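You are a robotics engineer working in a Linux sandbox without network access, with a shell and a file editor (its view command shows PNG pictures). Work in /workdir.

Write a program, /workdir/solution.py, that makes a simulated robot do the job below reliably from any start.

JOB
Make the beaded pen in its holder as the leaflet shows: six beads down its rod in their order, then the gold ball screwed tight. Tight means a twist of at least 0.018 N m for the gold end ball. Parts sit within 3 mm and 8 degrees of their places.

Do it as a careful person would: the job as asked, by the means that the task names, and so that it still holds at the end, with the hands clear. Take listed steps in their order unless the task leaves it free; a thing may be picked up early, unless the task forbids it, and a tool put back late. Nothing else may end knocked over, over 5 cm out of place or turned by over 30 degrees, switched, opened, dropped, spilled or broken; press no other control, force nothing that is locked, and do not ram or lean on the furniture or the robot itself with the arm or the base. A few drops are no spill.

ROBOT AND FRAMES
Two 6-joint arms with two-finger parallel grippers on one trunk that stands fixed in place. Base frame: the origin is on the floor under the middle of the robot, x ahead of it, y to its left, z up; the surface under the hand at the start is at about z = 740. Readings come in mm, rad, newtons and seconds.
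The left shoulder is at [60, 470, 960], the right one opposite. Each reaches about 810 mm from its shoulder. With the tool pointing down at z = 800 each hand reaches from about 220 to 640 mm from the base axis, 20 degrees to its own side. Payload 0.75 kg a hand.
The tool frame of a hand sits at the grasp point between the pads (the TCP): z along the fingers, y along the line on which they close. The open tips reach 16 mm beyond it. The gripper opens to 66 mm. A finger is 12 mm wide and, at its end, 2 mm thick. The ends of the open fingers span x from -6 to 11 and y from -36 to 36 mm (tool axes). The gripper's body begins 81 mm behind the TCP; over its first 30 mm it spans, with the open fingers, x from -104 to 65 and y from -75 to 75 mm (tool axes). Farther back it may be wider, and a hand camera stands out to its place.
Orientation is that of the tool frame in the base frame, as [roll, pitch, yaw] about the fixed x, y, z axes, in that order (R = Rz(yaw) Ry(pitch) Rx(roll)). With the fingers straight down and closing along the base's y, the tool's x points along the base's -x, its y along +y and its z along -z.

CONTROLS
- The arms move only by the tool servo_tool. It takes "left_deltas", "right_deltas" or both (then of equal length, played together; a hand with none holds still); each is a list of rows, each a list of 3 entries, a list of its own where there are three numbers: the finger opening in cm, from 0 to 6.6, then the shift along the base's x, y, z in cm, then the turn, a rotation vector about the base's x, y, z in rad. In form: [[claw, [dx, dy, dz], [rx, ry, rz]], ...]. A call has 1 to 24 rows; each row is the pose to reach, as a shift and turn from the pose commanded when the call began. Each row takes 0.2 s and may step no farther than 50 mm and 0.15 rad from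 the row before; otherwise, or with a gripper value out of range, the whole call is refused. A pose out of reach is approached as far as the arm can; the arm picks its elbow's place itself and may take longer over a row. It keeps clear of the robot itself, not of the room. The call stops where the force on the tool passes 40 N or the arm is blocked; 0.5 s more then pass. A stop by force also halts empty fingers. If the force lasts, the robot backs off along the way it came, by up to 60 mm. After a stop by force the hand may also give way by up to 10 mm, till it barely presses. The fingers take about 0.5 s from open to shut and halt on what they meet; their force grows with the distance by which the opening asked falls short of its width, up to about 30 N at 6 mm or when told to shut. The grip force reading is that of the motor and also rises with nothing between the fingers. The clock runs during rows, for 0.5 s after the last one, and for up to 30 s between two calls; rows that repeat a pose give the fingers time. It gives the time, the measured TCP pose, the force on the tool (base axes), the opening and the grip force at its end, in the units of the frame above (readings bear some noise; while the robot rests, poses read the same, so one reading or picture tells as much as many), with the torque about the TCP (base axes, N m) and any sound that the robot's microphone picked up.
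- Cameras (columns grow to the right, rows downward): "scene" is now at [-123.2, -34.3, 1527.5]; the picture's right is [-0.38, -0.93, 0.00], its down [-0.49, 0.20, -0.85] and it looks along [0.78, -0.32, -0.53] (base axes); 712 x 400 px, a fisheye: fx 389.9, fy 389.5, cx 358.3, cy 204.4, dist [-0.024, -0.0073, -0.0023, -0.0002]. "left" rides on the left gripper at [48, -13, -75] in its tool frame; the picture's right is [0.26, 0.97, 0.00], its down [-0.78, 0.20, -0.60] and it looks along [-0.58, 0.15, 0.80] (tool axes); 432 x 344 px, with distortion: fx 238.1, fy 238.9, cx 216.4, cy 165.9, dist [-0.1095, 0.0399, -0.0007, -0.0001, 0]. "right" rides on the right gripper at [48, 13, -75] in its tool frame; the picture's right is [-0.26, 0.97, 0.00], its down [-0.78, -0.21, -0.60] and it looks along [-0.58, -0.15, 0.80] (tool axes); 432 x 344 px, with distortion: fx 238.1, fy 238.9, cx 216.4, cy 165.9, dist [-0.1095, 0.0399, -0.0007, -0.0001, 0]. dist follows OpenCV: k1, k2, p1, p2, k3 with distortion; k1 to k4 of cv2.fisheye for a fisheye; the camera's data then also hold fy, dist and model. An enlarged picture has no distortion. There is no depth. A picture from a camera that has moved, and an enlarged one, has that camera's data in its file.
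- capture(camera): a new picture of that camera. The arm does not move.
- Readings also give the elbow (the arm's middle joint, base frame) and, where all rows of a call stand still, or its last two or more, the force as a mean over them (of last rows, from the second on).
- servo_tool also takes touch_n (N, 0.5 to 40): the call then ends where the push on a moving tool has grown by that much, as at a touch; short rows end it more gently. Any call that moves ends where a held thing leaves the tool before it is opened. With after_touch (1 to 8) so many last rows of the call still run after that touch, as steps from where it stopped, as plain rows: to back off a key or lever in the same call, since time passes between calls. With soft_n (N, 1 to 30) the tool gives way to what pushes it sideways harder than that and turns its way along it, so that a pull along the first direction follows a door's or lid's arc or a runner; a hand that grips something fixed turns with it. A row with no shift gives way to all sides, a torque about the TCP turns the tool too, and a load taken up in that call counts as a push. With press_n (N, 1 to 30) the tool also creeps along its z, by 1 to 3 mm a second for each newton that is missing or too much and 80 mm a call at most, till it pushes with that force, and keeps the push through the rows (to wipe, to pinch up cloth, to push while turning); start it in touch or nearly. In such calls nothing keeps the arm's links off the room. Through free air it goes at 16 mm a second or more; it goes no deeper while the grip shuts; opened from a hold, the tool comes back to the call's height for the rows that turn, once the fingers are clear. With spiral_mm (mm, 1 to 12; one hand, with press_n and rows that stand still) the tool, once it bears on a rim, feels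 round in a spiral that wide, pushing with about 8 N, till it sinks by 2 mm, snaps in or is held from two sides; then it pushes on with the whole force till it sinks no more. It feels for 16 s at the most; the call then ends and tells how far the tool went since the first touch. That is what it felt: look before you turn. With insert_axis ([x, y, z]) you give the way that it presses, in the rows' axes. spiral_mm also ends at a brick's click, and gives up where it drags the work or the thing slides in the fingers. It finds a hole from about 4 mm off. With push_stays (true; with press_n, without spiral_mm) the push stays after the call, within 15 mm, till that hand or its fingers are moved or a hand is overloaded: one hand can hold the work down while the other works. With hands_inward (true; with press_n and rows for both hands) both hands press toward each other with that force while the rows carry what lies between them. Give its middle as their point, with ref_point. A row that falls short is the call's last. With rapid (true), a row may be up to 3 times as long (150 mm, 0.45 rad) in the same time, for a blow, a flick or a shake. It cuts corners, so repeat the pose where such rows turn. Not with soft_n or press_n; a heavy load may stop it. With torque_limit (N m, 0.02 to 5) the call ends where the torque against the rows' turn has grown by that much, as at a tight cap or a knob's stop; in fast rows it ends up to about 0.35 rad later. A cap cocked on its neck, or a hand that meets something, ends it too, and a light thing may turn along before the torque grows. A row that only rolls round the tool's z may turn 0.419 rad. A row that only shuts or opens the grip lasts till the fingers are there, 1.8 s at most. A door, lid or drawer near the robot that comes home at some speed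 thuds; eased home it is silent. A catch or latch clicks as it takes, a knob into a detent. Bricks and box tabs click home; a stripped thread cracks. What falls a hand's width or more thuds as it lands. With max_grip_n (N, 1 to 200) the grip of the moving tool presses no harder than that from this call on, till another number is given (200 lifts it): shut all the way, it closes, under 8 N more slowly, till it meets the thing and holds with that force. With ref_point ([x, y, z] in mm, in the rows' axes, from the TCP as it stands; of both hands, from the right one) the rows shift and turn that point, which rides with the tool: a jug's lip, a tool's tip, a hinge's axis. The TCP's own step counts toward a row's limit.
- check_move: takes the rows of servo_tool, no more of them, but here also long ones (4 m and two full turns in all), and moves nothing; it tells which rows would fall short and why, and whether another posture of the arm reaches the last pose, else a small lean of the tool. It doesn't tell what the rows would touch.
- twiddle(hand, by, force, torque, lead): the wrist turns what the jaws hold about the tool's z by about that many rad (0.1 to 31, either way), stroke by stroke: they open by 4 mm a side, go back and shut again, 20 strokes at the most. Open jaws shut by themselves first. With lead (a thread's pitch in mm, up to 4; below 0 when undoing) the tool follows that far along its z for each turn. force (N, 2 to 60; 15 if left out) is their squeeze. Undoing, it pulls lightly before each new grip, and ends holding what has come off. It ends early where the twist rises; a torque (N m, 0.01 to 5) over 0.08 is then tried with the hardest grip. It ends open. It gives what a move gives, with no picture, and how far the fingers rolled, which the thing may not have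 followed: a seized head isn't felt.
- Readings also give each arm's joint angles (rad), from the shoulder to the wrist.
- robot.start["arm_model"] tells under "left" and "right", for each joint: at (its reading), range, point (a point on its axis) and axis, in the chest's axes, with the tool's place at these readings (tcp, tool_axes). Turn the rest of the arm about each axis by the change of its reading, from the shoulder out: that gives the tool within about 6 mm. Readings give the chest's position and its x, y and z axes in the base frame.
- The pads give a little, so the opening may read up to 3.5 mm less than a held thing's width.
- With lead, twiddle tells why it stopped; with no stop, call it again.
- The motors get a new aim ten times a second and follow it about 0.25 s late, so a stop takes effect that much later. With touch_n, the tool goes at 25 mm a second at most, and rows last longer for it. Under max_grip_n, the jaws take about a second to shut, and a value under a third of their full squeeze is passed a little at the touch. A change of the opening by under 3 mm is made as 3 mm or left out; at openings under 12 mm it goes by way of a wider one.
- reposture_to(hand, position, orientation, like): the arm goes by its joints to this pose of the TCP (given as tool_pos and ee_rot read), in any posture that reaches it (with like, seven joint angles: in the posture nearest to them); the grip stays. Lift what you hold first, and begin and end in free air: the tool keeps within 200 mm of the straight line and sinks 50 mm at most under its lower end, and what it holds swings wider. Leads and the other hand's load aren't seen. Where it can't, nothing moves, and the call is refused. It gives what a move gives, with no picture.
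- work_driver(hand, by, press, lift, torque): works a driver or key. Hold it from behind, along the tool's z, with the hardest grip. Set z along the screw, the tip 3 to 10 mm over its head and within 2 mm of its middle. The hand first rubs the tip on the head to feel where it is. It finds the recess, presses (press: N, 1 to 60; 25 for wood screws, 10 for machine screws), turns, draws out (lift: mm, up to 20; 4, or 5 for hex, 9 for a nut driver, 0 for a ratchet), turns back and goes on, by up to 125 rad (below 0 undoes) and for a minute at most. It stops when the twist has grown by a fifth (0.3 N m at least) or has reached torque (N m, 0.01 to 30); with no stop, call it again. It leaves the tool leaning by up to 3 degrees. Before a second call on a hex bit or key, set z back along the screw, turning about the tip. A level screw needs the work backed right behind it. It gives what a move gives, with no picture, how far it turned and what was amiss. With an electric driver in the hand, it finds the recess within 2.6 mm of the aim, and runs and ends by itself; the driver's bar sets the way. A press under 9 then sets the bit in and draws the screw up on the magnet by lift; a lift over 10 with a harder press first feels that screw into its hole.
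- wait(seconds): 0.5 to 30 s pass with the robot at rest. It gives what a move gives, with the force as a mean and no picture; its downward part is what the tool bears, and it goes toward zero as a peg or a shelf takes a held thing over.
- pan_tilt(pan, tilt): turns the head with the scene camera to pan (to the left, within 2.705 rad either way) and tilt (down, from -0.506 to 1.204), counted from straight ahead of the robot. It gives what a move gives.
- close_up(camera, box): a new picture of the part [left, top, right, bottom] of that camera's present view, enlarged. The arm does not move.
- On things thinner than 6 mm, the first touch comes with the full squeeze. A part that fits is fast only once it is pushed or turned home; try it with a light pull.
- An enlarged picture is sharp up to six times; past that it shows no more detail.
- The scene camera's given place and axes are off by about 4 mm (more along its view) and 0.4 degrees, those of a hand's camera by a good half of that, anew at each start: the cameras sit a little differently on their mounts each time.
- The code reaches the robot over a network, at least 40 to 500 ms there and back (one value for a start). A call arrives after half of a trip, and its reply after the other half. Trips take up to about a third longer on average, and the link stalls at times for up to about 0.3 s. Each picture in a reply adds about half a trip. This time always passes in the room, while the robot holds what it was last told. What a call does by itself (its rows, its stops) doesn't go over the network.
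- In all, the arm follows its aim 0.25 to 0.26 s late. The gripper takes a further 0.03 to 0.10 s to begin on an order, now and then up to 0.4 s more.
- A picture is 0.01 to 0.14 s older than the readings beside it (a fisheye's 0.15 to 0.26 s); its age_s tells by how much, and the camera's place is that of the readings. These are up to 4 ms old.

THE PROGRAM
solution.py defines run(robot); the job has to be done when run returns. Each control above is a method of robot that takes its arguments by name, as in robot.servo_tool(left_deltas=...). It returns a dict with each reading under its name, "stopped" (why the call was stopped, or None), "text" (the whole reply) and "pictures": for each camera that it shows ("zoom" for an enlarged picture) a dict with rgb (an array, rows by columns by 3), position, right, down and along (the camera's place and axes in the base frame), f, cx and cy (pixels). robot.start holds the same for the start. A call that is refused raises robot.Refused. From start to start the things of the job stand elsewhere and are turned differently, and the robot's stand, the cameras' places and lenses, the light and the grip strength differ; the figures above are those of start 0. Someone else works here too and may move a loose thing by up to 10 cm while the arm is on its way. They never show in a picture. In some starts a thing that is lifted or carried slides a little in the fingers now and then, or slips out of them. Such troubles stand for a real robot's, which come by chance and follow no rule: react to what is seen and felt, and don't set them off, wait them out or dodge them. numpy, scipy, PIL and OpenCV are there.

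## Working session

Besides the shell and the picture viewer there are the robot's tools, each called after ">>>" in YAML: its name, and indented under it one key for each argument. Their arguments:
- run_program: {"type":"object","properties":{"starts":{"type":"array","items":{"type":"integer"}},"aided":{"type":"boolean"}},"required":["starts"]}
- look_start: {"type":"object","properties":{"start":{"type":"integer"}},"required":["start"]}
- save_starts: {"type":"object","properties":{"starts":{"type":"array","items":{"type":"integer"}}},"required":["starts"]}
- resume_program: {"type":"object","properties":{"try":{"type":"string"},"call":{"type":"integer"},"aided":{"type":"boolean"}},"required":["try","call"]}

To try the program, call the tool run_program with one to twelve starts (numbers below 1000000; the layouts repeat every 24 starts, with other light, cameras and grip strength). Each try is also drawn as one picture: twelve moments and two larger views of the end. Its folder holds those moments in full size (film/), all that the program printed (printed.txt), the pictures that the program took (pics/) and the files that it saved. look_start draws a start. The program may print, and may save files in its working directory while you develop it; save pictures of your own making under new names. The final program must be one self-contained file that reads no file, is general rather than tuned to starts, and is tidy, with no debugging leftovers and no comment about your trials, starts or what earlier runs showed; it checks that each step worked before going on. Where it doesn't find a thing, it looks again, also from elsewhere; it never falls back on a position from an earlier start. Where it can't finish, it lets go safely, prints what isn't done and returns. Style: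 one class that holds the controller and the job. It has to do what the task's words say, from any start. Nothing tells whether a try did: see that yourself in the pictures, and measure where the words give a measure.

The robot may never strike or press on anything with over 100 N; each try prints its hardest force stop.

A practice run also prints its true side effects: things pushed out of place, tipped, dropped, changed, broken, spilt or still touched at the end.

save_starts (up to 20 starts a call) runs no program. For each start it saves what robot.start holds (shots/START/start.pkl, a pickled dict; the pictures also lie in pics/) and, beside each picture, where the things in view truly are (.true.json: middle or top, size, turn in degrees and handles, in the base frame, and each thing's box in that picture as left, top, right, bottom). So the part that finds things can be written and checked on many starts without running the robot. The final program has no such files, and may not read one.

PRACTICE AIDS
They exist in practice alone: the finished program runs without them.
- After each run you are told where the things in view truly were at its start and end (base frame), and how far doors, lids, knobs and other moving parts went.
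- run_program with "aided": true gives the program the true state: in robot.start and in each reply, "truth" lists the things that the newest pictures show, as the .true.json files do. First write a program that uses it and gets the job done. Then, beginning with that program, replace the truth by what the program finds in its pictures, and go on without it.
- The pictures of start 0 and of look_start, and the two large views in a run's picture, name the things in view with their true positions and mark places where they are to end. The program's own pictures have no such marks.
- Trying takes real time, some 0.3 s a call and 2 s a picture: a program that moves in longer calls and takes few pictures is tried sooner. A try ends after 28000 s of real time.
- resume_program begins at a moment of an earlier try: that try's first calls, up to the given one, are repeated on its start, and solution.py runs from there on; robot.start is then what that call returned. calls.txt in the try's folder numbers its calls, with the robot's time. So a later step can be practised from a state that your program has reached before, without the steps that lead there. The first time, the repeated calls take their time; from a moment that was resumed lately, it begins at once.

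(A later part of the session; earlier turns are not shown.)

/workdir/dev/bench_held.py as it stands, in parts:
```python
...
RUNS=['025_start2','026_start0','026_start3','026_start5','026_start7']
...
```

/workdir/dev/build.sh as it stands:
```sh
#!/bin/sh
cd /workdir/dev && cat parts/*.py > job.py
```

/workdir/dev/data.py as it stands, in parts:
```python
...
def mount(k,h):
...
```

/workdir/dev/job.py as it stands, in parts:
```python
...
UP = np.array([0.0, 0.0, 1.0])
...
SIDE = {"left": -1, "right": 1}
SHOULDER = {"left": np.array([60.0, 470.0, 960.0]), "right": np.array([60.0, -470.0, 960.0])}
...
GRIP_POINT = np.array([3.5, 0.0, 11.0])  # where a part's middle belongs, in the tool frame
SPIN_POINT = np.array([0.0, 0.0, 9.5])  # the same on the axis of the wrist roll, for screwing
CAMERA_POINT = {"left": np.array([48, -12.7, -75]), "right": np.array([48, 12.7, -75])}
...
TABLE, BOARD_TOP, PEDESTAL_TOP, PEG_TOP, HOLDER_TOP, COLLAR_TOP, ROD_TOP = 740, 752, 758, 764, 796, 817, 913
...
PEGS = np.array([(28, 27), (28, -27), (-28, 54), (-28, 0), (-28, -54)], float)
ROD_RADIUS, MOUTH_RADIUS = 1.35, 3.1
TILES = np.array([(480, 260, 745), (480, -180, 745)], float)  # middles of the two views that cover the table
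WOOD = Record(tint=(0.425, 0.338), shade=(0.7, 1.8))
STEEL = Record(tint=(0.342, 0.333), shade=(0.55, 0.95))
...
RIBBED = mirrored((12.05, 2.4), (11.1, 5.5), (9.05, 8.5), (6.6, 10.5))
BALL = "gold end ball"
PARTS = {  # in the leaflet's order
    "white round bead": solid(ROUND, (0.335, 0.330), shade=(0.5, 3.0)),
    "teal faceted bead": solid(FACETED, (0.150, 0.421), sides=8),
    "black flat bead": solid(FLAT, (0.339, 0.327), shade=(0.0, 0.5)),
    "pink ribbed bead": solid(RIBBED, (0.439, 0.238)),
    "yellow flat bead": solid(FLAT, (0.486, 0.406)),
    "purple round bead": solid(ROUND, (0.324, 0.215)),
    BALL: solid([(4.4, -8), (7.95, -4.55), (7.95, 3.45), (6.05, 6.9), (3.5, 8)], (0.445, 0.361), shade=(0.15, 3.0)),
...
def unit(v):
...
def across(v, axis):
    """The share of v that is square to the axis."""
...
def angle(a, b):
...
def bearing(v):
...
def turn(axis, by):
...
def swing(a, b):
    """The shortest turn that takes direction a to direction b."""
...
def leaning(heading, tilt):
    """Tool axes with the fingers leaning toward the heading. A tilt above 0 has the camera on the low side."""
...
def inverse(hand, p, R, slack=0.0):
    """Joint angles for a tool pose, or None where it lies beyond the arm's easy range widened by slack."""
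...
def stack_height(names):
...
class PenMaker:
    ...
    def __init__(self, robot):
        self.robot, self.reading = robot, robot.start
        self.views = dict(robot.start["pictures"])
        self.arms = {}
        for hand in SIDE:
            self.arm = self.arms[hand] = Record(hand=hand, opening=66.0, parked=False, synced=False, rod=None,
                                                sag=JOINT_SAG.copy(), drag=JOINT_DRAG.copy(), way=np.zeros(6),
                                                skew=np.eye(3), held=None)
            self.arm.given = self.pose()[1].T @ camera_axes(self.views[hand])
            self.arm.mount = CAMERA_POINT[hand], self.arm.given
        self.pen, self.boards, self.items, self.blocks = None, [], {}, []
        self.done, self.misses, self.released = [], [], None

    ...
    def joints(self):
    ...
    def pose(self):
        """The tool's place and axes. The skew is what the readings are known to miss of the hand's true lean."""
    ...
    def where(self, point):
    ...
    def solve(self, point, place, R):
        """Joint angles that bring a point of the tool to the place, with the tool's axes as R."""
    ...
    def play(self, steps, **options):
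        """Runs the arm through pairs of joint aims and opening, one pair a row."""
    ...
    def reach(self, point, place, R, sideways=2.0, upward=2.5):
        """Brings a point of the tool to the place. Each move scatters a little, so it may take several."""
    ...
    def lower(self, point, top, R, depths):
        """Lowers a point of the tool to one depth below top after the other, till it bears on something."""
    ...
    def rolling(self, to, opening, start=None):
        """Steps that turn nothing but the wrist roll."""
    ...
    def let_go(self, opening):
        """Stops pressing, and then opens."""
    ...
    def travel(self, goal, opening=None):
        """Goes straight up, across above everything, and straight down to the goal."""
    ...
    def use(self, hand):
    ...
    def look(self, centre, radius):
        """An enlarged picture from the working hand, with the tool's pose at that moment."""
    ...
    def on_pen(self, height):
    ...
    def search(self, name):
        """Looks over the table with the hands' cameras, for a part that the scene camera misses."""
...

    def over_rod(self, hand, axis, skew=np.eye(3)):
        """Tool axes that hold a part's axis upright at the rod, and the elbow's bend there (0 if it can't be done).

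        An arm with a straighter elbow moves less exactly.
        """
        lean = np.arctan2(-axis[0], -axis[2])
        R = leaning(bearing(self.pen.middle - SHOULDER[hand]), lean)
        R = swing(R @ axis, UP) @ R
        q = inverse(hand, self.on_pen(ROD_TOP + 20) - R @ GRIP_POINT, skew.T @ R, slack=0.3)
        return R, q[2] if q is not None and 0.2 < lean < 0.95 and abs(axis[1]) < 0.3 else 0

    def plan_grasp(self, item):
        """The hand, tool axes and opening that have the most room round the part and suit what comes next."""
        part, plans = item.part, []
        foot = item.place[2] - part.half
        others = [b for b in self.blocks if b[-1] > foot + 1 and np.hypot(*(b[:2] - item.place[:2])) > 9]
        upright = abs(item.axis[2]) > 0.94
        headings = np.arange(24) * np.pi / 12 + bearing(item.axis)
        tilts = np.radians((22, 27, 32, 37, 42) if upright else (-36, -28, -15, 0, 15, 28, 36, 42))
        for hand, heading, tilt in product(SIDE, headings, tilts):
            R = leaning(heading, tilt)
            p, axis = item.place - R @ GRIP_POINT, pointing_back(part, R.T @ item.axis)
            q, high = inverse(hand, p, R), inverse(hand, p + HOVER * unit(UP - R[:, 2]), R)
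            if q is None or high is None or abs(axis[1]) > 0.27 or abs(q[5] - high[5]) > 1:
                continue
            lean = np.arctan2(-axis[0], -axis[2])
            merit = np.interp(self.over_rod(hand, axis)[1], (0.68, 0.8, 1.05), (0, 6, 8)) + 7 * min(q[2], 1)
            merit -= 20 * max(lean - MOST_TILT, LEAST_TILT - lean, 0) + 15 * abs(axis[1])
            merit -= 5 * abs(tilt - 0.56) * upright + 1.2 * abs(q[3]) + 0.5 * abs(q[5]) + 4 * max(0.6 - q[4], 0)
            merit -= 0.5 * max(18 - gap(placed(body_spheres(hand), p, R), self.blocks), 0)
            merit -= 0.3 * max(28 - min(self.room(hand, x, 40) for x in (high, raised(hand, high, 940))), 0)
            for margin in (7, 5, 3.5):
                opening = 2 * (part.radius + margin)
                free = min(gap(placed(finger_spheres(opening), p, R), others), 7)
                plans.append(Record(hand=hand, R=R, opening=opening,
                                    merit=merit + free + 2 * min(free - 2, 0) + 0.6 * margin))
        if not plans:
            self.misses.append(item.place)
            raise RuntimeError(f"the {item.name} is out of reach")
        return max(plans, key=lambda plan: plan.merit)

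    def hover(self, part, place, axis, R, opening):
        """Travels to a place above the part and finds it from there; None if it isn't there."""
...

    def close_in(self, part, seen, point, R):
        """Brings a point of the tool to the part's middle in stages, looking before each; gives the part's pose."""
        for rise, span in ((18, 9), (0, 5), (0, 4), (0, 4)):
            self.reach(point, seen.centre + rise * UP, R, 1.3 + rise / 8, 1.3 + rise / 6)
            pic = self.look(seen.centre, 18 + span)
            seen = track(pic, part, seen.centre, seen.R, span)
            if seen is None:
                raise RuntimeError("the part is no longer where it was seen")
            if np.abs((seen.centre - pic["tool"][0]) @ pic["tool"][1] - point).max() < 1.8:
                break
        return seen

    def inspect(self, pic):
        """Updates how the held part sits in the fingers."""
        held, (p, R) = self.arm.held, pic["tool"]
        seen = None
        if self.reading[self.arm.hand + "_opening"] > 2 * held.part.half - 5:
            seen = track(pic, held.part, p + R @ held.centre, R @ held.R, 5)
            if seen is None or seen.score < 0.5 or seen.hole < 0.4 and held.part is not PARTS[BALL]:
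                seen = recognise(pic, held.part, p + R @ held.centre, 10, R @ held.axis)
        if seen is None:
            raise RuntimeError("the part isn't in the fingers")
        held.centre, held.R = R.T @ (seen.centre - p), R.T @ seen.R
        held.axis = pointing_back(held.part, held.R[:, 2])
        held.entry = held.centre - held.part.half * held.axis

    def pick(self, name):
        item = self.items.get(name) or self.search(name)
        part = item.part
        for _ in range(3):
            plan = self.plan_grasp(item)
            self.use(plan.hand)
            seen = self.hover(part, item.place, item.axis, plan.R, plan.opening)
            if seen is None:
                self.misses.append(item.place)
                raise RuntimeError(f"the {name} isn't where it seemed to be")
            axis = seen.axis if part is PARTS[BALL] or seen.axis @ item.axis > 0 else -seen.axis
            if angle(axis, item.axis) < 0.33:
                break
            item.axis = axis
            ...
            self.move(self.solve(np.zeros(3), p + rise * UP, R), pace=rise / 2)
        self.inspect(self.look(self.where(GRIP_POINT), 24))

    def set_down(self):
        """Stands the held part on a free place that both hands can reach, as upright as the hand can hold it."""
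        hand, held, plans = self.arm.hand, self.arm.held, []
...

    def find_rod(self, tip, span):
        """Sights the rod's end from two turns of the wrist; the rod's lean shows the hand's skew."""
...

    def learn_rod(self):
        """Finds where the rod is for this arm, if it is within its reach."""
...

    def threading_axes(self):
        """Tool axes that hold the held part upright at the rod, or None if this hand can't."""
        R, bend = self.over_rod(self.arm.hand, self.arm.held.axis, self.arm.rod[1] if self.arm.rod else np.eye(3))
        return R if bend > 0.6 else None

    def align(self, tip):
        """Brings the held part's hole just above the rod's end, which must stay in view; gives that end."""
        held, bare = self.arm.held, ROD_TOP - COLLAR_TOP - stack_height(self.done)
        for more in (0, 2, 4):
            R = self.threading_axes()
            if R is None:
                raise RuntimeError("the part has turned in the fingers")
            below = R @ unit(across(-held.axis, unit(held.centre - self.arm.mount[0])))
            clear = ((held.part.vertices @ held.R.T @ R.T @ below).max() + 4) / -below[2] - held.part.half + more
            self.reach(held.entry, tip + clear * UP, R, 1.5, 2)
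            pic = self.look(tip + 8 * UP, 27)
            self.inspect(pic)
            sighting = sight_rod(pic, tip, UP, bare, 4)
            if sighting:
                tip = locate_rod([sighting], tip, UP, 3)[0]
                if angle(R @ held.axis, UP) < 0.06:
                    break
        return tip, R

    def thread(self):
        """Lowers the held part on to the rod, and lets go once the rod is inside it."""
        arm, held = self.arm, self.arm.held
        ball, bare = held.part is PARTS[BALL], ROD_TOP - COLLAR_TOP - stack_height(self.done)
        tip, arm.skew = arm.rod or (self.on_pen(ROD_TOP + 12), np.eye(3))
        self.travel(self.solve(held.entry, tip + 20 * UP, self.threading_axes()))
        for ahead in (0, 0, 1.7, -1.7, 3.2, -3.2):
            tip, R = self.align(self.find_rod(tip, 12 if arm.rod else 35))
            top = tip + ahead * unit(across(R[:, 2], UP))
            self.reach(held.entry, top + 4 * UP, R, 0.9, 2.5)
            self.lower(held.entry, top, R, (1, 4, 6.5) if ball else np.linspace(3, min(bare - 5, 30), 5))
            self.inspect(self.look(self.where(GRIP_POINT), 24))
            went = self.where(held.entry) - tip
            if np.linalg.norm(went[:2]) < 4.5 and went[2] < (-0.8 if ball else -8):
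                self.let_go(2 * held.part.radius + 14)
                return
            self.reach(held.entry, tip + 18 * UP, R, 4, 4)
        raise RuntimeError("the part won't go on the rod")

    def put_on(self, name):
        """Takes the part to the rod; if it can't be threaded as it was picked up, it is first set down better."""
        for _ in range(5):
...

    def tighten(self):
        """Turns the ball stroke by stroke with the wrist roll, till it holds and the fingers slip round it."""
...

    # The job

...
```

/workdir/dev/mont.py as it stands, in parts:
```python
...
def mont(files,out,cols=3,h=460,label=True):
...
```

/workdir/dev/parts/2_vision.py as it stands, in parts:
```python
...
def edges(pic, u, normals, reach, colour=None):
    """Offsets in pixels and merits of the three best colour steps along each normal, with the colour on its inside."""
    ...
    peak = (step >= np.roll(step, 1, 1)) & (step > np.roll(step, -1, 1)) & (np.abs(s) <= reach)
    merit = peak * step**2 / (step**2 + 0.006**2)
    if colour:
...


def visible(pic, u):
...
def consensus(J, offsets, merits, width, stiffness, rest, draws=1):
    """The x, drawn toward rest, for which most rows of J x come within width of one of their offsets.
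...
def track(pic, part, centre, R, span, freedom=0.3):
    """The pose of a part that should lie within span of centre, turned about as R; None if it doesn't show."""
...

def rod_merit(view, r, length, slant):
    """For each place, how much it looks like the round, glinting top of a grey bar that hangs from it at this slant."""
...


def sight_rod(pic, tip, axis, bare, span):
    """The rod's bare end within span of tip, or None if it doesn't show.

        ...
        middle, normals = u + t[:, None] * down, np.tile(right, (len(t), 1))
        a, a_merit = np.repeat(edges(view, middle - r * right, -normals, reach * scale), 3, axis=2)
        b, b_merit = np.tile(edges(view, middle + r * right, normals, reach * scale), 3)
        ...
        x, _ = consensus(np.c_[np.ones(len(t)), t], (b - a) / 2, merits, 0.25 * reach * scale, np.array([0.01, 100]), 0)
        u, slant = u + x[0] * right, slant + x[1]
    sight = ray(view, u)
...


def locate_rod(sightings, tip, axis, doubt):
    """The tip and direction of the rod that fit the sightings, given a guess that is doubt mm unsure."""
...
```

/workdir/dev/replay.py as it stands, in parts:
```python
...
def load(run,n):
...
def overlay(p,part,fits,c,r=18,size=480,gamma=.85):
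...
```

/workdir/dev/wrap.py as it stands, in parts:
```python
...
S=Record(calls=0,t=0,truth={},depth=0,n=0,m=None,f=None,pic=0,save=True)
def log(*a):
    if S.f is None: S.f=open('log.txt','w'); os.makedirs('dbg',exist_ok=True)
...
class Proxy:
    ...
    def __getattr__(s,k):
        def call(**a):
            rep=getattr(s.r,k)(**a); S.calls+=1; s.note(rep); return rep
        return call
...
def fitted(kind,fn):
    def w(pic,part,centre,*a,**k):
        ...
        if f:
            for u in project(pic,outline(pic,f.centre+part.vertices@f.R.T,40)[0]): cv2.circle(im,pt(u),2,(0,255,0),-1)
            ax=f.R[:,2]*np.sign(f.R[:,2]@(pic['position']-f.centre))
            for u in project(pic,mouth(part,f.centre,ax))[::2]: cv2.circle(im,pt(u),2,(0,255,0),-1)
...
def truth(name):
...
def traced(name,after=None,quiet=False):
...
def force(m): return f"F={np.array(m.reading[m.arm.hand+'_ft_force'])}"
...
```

```bash
cd /workdir; python3 - <<'EOF'
p='dev/parts/2_vision.py'; s=open(p).read()
a=s.index('        a, a_merit = np.repeat('); b=s.index('        u, slant = u + x[0] * right')
s=s[:a]+'''        (a, b), merits = np.stack([edges(view, middle + s * r * right, s * normals, reach * scale) for s in (-1, 1)], 1)[..., :1]
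        merits = np.sqrt(merits.prod(0)) * visible(view, middle)[:, None] / (1 + ((a + b) / 2.5) ** 4)
        x, _ = consensus(np.c_[np.ones(len(t)), t], (b - a) / 2, merits, 0.18 * reach * scale, np.array([0.01, 100]), 0)
'''+s[b:]
s=s.replace("0.006**2","0.009**2")
open(p,'w').write(s)
EOF
sh dev/build.sh; cat > /tmp/b.py <<'EOF'
import sys,re; sys.path.insert(0,'/workdir/dev')
from replay import *
from bench_held import RUNS
from mont import mont
P=PARTS['purple round bead']; ims=[]
for run in RUNS:
    prev=''; gold=False
    for l in open(f'/workdir/runs/{run}/log.txt'):
        m=re.search(r'track #(\d+) gold',l)
        if '> tighten' in l: gold=True
        if m and ('= lower' in prev or gold):
            kind,p,(name,centre,a,k)=load(run,int(m[1])); f=track(p,PARTS[name],centre,*a,**k)
            g=track(p,P,f.centre-20.5*UP,np.eye(3),7,freedom=.05)
            print(run[-1],m[1],'T' if gold else 'seat',None if g is None else (f.centre-g.centre,round(f.score,2),round(g.score,2)))
            if not gold and g: ims.append(overlay(p,P,[g],f.centre-6*UP,24,380))
        prev=l
mont(ims,'/tmp/m.png',4,380)
EOF
python3 /tmp/b.py
```

```text
0 90 seat (array([ 0.34,  0.51, 20.44]), np.float64(0.6), np.float64(0.71))
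0 104 seat (array([ 2.9 ,  0.49, 22.56]), np.float64(0.83), np.float64(0.76))
0 110 seat (array([-0.09,  0.06, 20.58]), np.float64(0.72), np.float64(0.64))
0 111 T (array([-0.75, -0.01, 21.33]), np.float64(0.91), np.float64(0.58))
0 112 T (array([-0.72, -0.03, 21.31]), np.float64(0.91), np.float64(0.6))
0 113 T (array([-0.79, -0.06, 21.19]), np.float64(0.89), np.float64(0.59))
0 114 T (array([-0.22,  0.36, 17.65]), np.float64(0.9), np.float64(0.55))
0 115 T (array([-0.27,  0.34, 17.61]), np.float64(0.9), np.float64(0.55))
0 116 T (array([-0.45,  0.24, 17.72]), np.float64(0.88), np.float64(0.54))
3 105 seat (array([ 0.22, -0.16, 20.66]), np.float64(0.84), np.float64(0.65))
3 106 T (array([ 0.09, -0.12, 20.78]), np.float64(0.87), np.float64(0.69))
3 107 T (array([ 0.1 , -0.11, 20.82]), np.float64(0.85), np.float64(0.67))
3 108 T (array([ 0.12, -0.13, 20.79]), np.float64(0.88), np.float64(0.73))
3 109 T (array([ 0.1 , -0.1 , 20.82]), np.float64(0.86), np.float64(0.72))
3 110 T (array([ 0.09, -0.11, 20.8 ]), np.float64(0.86), np.float64(0.74))
3 111 T (array([ 0.24,  0.03, 17.58]), np.float64(0.91), np.float64(0.66))
3 112 T (array([ 0.28,  0.01, 17.46]), np.float64(0.87), np.float64(0.69))
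3 113 T (array([ 0.26,  0.02, 17.48]), np.float64(0.88), np.float64(0.67))
5 70 seat (array([ 0.06, -0.43, 20.41]), np.float64(0.86), np.float64(0.71))
5 71 T (array([-1.12,  0.68, 20.86]), np.float64(0.93), np.float64(0.65))
5 72 T (array([-1.22,  0.74, 20.97]), np.float64(0.91), np.float64(0.69))
5 73 T (array([-1.24,  0.74, 20.91]), np.float64(0.92), np.float64(0.69))
5 74 T (array([-0.93,  0.12, 17.49]), np.float64(0.92), np.float64(0.65))
5 75 T (array([-1.03,  0.2 , 17.72]), np.float64(0.91), np.float64(0.65))
5 76 T (array([-1.14,  0.26, 17.74]), np.float64(0.91), np.float64(0.69))
7 89 seat (array([-6.31, -2.95, 19.83]), np.float64(0.71), np.float64(0.62))
7 103 seat (array([ 0.03,  0.34, 20.42]), np.float64(0.72), np.float64(0.69))
7 104 T (array([-0.41,  0.12, 21.2 ]), np.float64(0.95), np.float64(0.65))
7 105 T (array([-0.36,  0.19, 21.05]), np.float64(0.95), np.float64(0.65))
7 106 T (array([-0.25,  0.28, 20.71]), np.float64(0.89), np.float64(0.63))
7 107 T (array([-0.57,  0.14, 17.95]), np.float64(0.94), np.float64(0.61))
7 108 T (array([-0.56,  0.18, 17.87]), np.float64(0.94), np.float64(0.63))
7 109 T (array([-0.55,  0.23, 17.73]), np.float64(0.92), np.float64(0.58))
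7 110 T (array([-0.57, -0.95, 16.41]), np.float64(0.95), np.float64(0.58))
7 111 T (array([-0.59, -0.91, 16.41]), np.float64(0.95), np.float64(0.59))
7 112 T (array([-0.63, -0.92, 16.33]), np.float64(0.92), np.float64(0.57))
7 113 T None
7 114 T (array([-0.63, -0.96, 16.34]), np.float64(0.94), np.float64(0.56))
7 115 T (array([-0.66, -0.94, 16.26]), np.float64(0.91), np.float64(0.58))
7 116 T None
7 117 T (array([-0.97, -0.79, 16.49]), np.float64(0.95), np.float64(0.58))
7 118 T (array([-0.99, -0.77, 16.39]), np.float64(0.93), np.float64(0.56))
```

View /tmp/m.png

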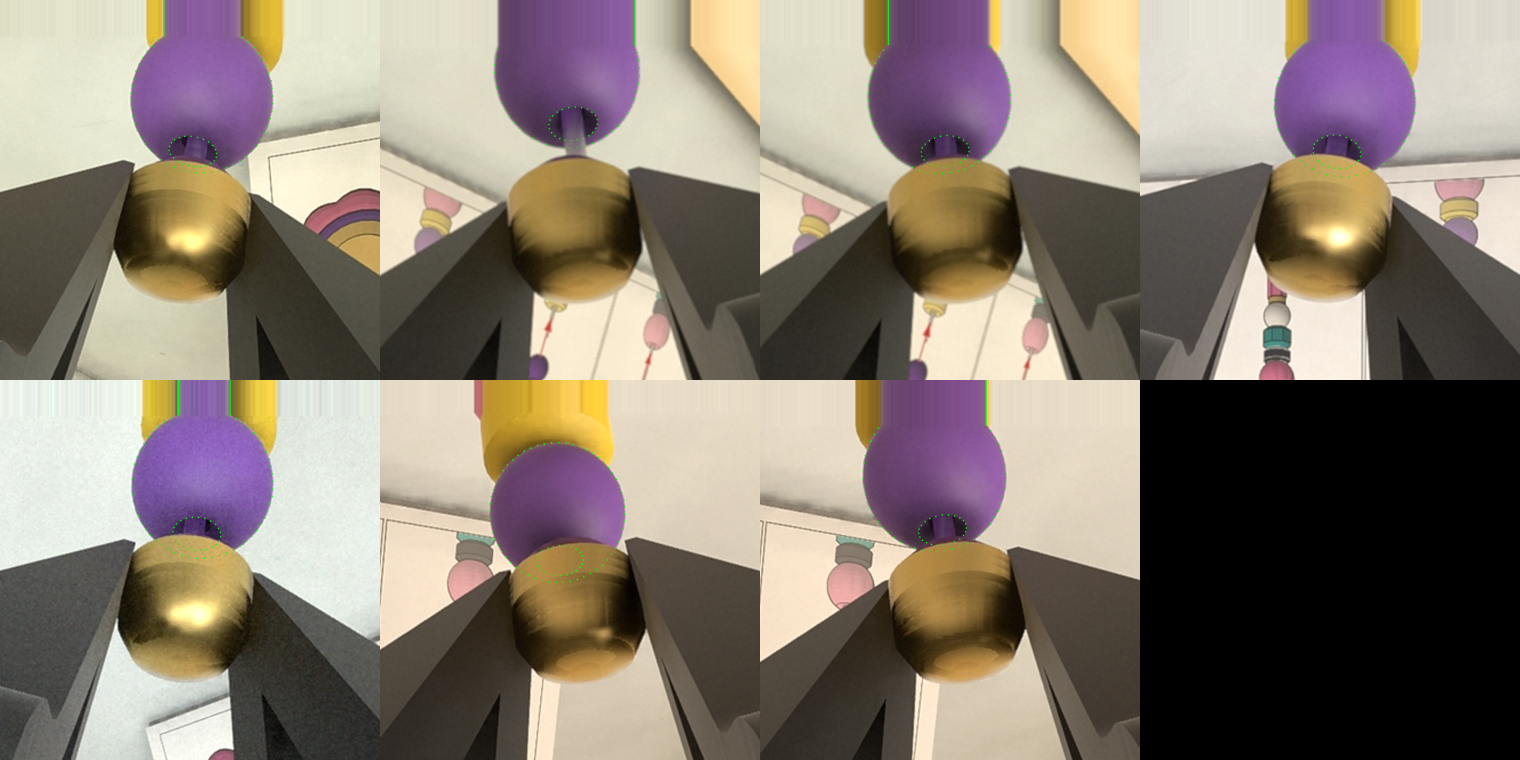

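```bash
cd /workdir; python3 - <<'EOF'
p='dev/parts/1_head.py'; s=open(p).read()
s=s.replace("SPIN_POINT = np.array([0.0, 0.0, 9.5])","SPIN_POINT = np.array([0.5, 0.0, 7.5])")
s=s.replace("ROD_RADIUS, MOUTH_RADIUS = 1.35, 3.1\n","ROD_RADIUS, MOUTH_RADIUS = 1.35, 3.1\nSTUB, SEATED, SCREWED = 14.5, 20.5, 16.5  # above the last bead's middle: the rod's end, the loose and the tight ball\n")
s=s.replace('BALL = "gold end ball"\n','LAST_BEAD, BALL = "purple round bead", "gold end ball"\n').replace('    "purple round bead": solid','    LAST_BEAD: solid')
open(p,'w').write(s)

p='dev/parts/2_vision.py'; s=open(p).read()
s=s.replace('''def rod_merit(''','''def last_bead(pic, centre, span):
    """The middle of the bead that tops the full stack, or None if it doesn't show within span of centre."""
    seen = track(pic, PARTS[LAST_BEAD], centre, np.eye(3), span, freedom=0.05)
    return seen.centre if seen else None


def rod_merit(''')
open(p,'w').write(s)

p='dev/parts/3_job.py'; s=open(p).read()
def sub(a,b):
    global s
    assert s.count(a)==1,(s.count(a),a); s=s.replace(a,b)
def between(a,b,new):
    global s
    i=s.index(a); j=s.index(b,i); s=s[:i]+new+s[j:]
sub("self.done, self.misses, self.released = [], [], None","self.done, self.misses, self.tried, self.released = [], [], [], None")
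between('    def over_rod(','    def plan_grasp','''    def rod(self, hand):
        """The rod's end and the hand's skew there, as that arm last measured them."""
        return self.arms[hand].rod or (self.on_pen(ROD_TOP), np.eye(3))

    def over_rod(self, hand, axis, skewed=True):
        """Tool axes that hold a part's axis upright at the rod, and the elbow's bend there (0 if it can't be done).

        An arm with a straighter elbow moves less exactly.
        """
        tip, skew = self.rod(hand)
        lean = np.arctan2(-axis[0], -axis[2])
        R = leaning(bearing(tip - SHOULDER[hand]), lean)
        R = swing(R @ axis, UP) @ R
        q = inverse(hand, tip + 20 * UP - R @ GRIP_POINT, skew.T @ R if skewed else R, slack=0.3)
        return R, q[2] if q is not None and 0.2 < lean < 0.95 and abs(axis[1]) < 0.3 else 0

''')
sub("merit = np.interp(self.over_rod(hand, axis)[1], (0.68, 0.8, 1.05), (0, 6, 8)) + 7 * min(q[2], 1)\n",
    "merit = np.interp(self.over_rod(hand, axis, skewed=False)[1], (0.68, 0.8, 1.05), (0, 6, 8))\n"
    "            merit += np.interp(q[2], (0.53, 0.75, 1), (-3, 5, 7))\n"
    "            merit -= 3 * sum(hand == old.hand and angle(R[:, 2], old.R[:, 2]) < 0.3 for old in self.tried)\n")
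between('    def close_in(','    def inspect','''    def follow(self, part, seen, span):
        """Finds the part again, within span of where it was seen."""
        seen = track(self.look(seen.centre, 18 + span), part, seen.centre, seen.R, span)
        if seen is None:
            raise RuntimeError("the part is no longer where it was seen")
        return seen

    def close_in(self, part, seen, point, R):
        """Brings a point of the tool to the part's middle in stages, looking after each; gives the part's pose."""
        for _ in range(5):
            off = (seen.centre - self.where(point)) @ self.pose()[1]
            if np.all(np.abs(off) < (1.6, 1.8, 2)):
                break
            rise = 18 if np.linalg.norm(off) > 30 else 0
            self.reach(point, seen.centre + rise * UP, R, 1.3 + rise / 8, 1.5 + rise / 6)
            seen = self.follow(part, seen, 5 + rise / 4)
        return seen

''')
sub("            self.use(plan.hand)\n","            self.tried.append(plan)\n            self.use(plan.hand)\n")
sub("        self.inspect(self.look(self.where(GRIP_POINT), 24))\n\n    def set_down","        self.inspect(self.look(self.where(GRIP_POINT), 24))\n        self.tried = []\n\n    def set_down")
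between('    def find_rod(','    def learn_rod','''    def bare(self):
        return ROD_TOP - COLLAR_TOP - stack_height(self.done)

    def find_rod(self, tip, span):
        """Sights the rod's end from two turns of the wrist; the rod's lean shows the hand's skew."""
        arm, sightings = self.arm, []
        roll = arm.aim[5]
        for by in (-0.8, 0.8, -0.4, 0.4, 0):
            self.play(self.rolling(roll + by, arm.opening))
            pic = self.look(tip - min(self.bare() / 2, 15) * UP, span + 22)
            sightings += filter(None, [sight_rod(pic, tip, UP, self.bare(), span)])
            for pair in combinations(sightings, 2):
                found, axis, misfit = locate_rod(pair, tip, UP, span)
                if misfit < 2.5 and np.linalg.norm(found - tip) < 1.5 * span:
                    self.play(self.rolling(roll, arm.opening))
                    level, p = swing(axis, UP) if self.bare() > 20 else np.eye(3), pic["tool"][0]
                    arm.skew = level @ arm.skew
                    arm.rod = p + level @ (found - p), arm.skew
                    return arm.rod[0]
        raise RuntimeError("the rod's end doesn't show")

    def find_stub(self, tip, span):
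        """The rod's end above the full stack, where too little of the rod itself shows."""
        bead = last_bead(self.look(tip - STUB * UP, span + 16), tip - STUB * UP, span)
        if bead is None:
            raise RuntimeError("the last bead doesn't show on the rod")
        return bead + STUB * UP

''')
sub("        R, bend = self.over_rod(self.arm.hand, self.arm.held.axis, self.arm.rod[1] if self.arm.rod else np.eye(3))\n","        R, bend = self.over_rod(self.arm.hand, self.arm.held.axis)\n")
between('    def align(','    def put_on','''    def align(self, tip):
        """Brings the held part's hole just above the rod's end, which must stay in view; gives that end."""
        held = self.arm.held
        for more in (0, 2, 4):
            R = self.threading_axes()
            if R is None:
                raise RuntimeError("the part has turned in the fingers")
            below = R @ unit(across(-held.axis, unit(held.centre - self.arm.mount[0])))
            clear = ((held.part.vertices @ held.R.T @ R.T @ below).max() + 4) / -below[2] - held.part.half + more
            self.reach(held.entry, tip + clear * UP, R, 1.5, 2)
            pic = self.look(tip + 8 * UP, 27)
            self.inspect(pic)
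            if held.part is PARTS[BALL]:
                tip = self.find_stub(tip, 6)
            elif sighting := sight_rod(pic, tip, UP, self.bare(), 4):
                tip = locate_rod([sighting], tip, UP, 3)[0]
            else:
                continue
            if angle(R @ held.axis, UP) < 0.06:
                break
        return tip, R

    def is_caught(self, tip):
        """Whether the rod is inside the held part: a bead has sunk past its end, the ball sits square above the stack."""
        held = self.arm.held
        pic = self.look(self.where(held.entry), 30)
        self.inspect(pic)
        if held.part is not PARTS[BALL]:
            went = self.where(held.entry) - tip
            return np.linalg.norm(went[:2]) < 4.5 and went[2] < -8
        seat = pic["tool"][0] + pic["tool"][1] @ held.centre - SEATED * UP
        bead = last_bead(pic, seat, 6)
        return bead is not None and np.linalg.norm((seat - bead)[:2]) < 1.8 and (seat - bead)[2] < 1.2

    def thread(self):
        """Lowers the held part on to the rod, and lets go once the rod is inside it."""
        arm, held = self.arm, self.arm.held
        tip, arm.skew = self.rod(arm.hand)
        self.travel(self.solve(held.entry, tip + (20 if arm.rod else 32) * UP, self.threading_axes()))
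        find, depths = self.find_rod, np.linspace(3, min(self.bare() - 5, 30), 4)
        if held.part is PARTS[BALL]:
            find, depths = self.find_stub, (2, 6)
        for ahead in (0, 0, 0, 1.7, -1.7, 0):
            tip, R = self.align(find(tip, 12 if arm.rod else 35))
            top = tip + ahead * unit(across(R[:, 2], UP))
            self.reach(held.entry, top + 4 * UP, R, 0.9, 2.5)
            self.lower(held.entry, top, R, depths)
            if self.is_caught(tip):
                self.let_go(2 * held.part.radius + 14)
                return
            self.reach(held.entry, tip + 20 * UP, R, 4, 4)
        raise RuntimeError("the part won't go on the rod")

''')
between('    def tighten(','    # The job','''    def twist(self):
        """The moment against the tightening turn of the wrist roll."""
        return -self.reading[self.arm.hand + "_moment"] @ self.arm.skew.T @ self.pose()[1][:, 2]

    def stroke(self, by):
        """Takes the ball lightly and turns it; gives by how much that was harder than turning the empty hand."""
        arm = self.arm
        way = SIDE[arm.hand]
        self.play([(arm.aim, 0), *self.rolling(arm.aim[5] + way * by, 0)], max_grip_n=8)
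        if self.reading[arm.hand + "_opening"] < 12:
            raise RuntimeError("the fingers have lost the ball")
        twist = self.twist()
        self.play([(arm.aim, 26), *self.rolling(arm.aim[5] + way * 0.08, 26)])
        return twist - self.twist()

    def tighten(self):
        """Turns the ball stroke by stroke with the wrist roll, till it is down and the fingers slip round it.

        The hand stands as upright as its reach allows; the more it leans, the shorter its strokes must be.
        """
        ball, plans = PARTS[BALL], list(product(np.arange(0.21, 0.8, 0.02), SIDE))
        tilt, hand = max(plans, key=lambda plan: min(self.over_rod(plan[1], -turn("y", plan[0])[:, 2])[1], 0.78))
        self.use(hand)
        arm = self.arm
        tip, arm.skew = self.rod(hand)
        R = leaning(bearing(tip - SHOULDER[hand]), tilt)
        seen = self.hover(ball, tip + 4 * UP, UP, R, 26)
        if seen is None:
            raise RuntimeError("the ball isn't on the rod")
        middle, most = arm.aim[5], np.arcsin(min(0.27 / np.sin(tilt), 1))
        start, turned, slips = 0, 0, 0
        while turned < 70:
            seen = self.close_in(ball, seen, SPIN_POINT, R @ turn("z", start))
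            end = min(0.6 + turned / 3, most)
            turned += end - start
            slips = slips + 1 if self.stroke(end - start) > 0.04 else 0
            start = -min(turned / 3, most)
            self.play(self.rolling(middle + SIDE[hand] * start, 26))
            seen = self.follow(ball, seen, 5)
            if np.linalg.norm(self.find_stub(seen.centre - 4 * UP, 6) - STUB * UP - seen.centre) < SCREWED + 0.9 and slips > 1:
                return
        raise RuntimeError("the ball doesn't come tight")

''')
sub('-self.reading[self.arm.hand + "_moment"] @','-np.array(self.reading[self.arm.hand + "_moment"]) @')
sub('@ self.arm.skew.T @ self.pose()[1][:, 2]','@ (self.arm.skew.T @ self.pose()[1][:, 2])')
open(p,'w').write(s)

p='dev/wrap.py'; s=open(p).read()
sub("            rep=getattr(s.r,k)(**a);","            if time.time()-T0>LIMIT: raise TimeoutError('dev wall limit')\n            rep=getattr(s.r,k)(**a);")
sub("def log(*a):","T0=time.time(); LIMIT=75*60\ndef log(*a):")
sub("def go(","""traced('twist',lambda m,r:f"{r:.3f} op={m.reading[m.arm.hand+'_opening']} {force(m)}",True)
traced('stroke',lambda m,r,by:f"by={by:.2f} extra={r:.3f} elbow={m.joints()[2]:.2f}",True)
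traced('is_caught',lambda m,r,tip:f"{r} went={m.where(m.arm.held.entry)-tip}",True)
_lb=job.last_bead
def lb(pic,c,span):
    r=_lb(pic,c,span)
    if r is not None and S.ball is not None: log('gap',f"{np.linalg.norm(S.ball-r):.2f} {S.ball-r} {truth(BALL)}")
    return r
job.last_bead=lb; S.ball=None
def go(""")
sub("        if f:\n            for u in project","        if f and part is PARTS[BALL]: S.ball=f.centre\n        if f:\n            for u in project")
open(p,'w').write(s)
EOF
sh dev/build.sh; python3 -c "
import sys; sys.path.insert(0,'dev'); import wrap"; python3 -m pyflakes dev/job.py 2>&1 | head; python3 --version
```

```text
python3.13: No module named pyflakes
Python 3.13.15
```

```bash
cd /workdir; python3 - <<'EOF'
p='dev/parts/3_job.py'; s=open(p).read()
def sub(a,b):
    global s
    assert s.count(a)==1,(s.count(a),a); s=s.replace(a,b)
sub('''            start = -min(turned / 3, most)
''','''            start = 0 if slips == 2 else -min(turned / 3, most)
''')
sub('''            if np.linalg.norm(self.find_stub(seen.centre - 4 * UP, 6) - STUB * UP - seen.centre) < SCREWED + 0.9 and slips > 1:
                return
''','''            if slips == 2:
                bead = self.find_stub(seen.centre - 3 * UP, 6) - STUB * UP
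                if np.linalg.norm(seen.centre - bead) < SCREWED + 0.8:
                    return
                slips = 0
''')
open(p,'w').write(s)
p='dev/wrap.py'; s=open(p).read()
sub('''f"by={by:.2f} extra={r:.3f} elbow={m.joints()[2]:.2f}"''','''f"by={by:.2f} extra={r:.3f} elbow={m.joints()[2]:.2f} {truth(BALL)} {truth('pink pen blank')}"''')
open(p,'w').write(s)
EOF
sh dev/build.sh; python3 -c "
import sys; sys.path.insert(0,'dev'); import wrap"
cat > dev/brief.py <<'EOF'
"""one line per part of each run"""
import sys,re,glob
for d in sorted(glob.glob(f'/workdir/runs/{sys.argv[1]}*'),key=lambda x:int(x.split('start')[1].split('_')[0])):
    out=''; last=None; T=0
    for l in open(d+'/log.txt'):
        w=l.split()
        if not w or not w[0].isdigit(): out+=l; continue
        T=w[1]
        if m:=re.search(r'> put_on . (\w+)',l):
            if m[1]!=last: out+=f" || {m[1][:3].upper()}@{w[0]}"; last=m[1]
        elif m:=re.search(r'plan_grasp (\w)\w+ heading=(\S+) radial=\S+ tilt=(\S+)',l): out+=f" {m[1]}{m[3]}"
        elif '> set_down' in l: out+=' down'
        elif '> search' in l: out+=' SEARCH'
        elif '> tighten' in l: out+=f" || TIGHT{w[4]}@{w[0]},{w[1]}s"
        elif m:=re.search(r'is_caught (\w+) went=(.*)',l): out+=' ok' if m[1]=='True' else f' MISS@{w[0]}{m[2]}'
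        elif m:=re.search(r'(\w+) (#\d+).*NONE',l): out+=f" no-{m[1]}{m[2]}"
        elif (m:=re.search(r'RAISE \w+\(.(.{,48})',l)) and m[1] not in out[-60:]: out+=f" !{w[0]}:{m[1]}"
        elif '= stroke' in l: out+='.'
    print(d.split('/')[-1],f'{T}s',out)
EOF
```

```text
(no output)
```

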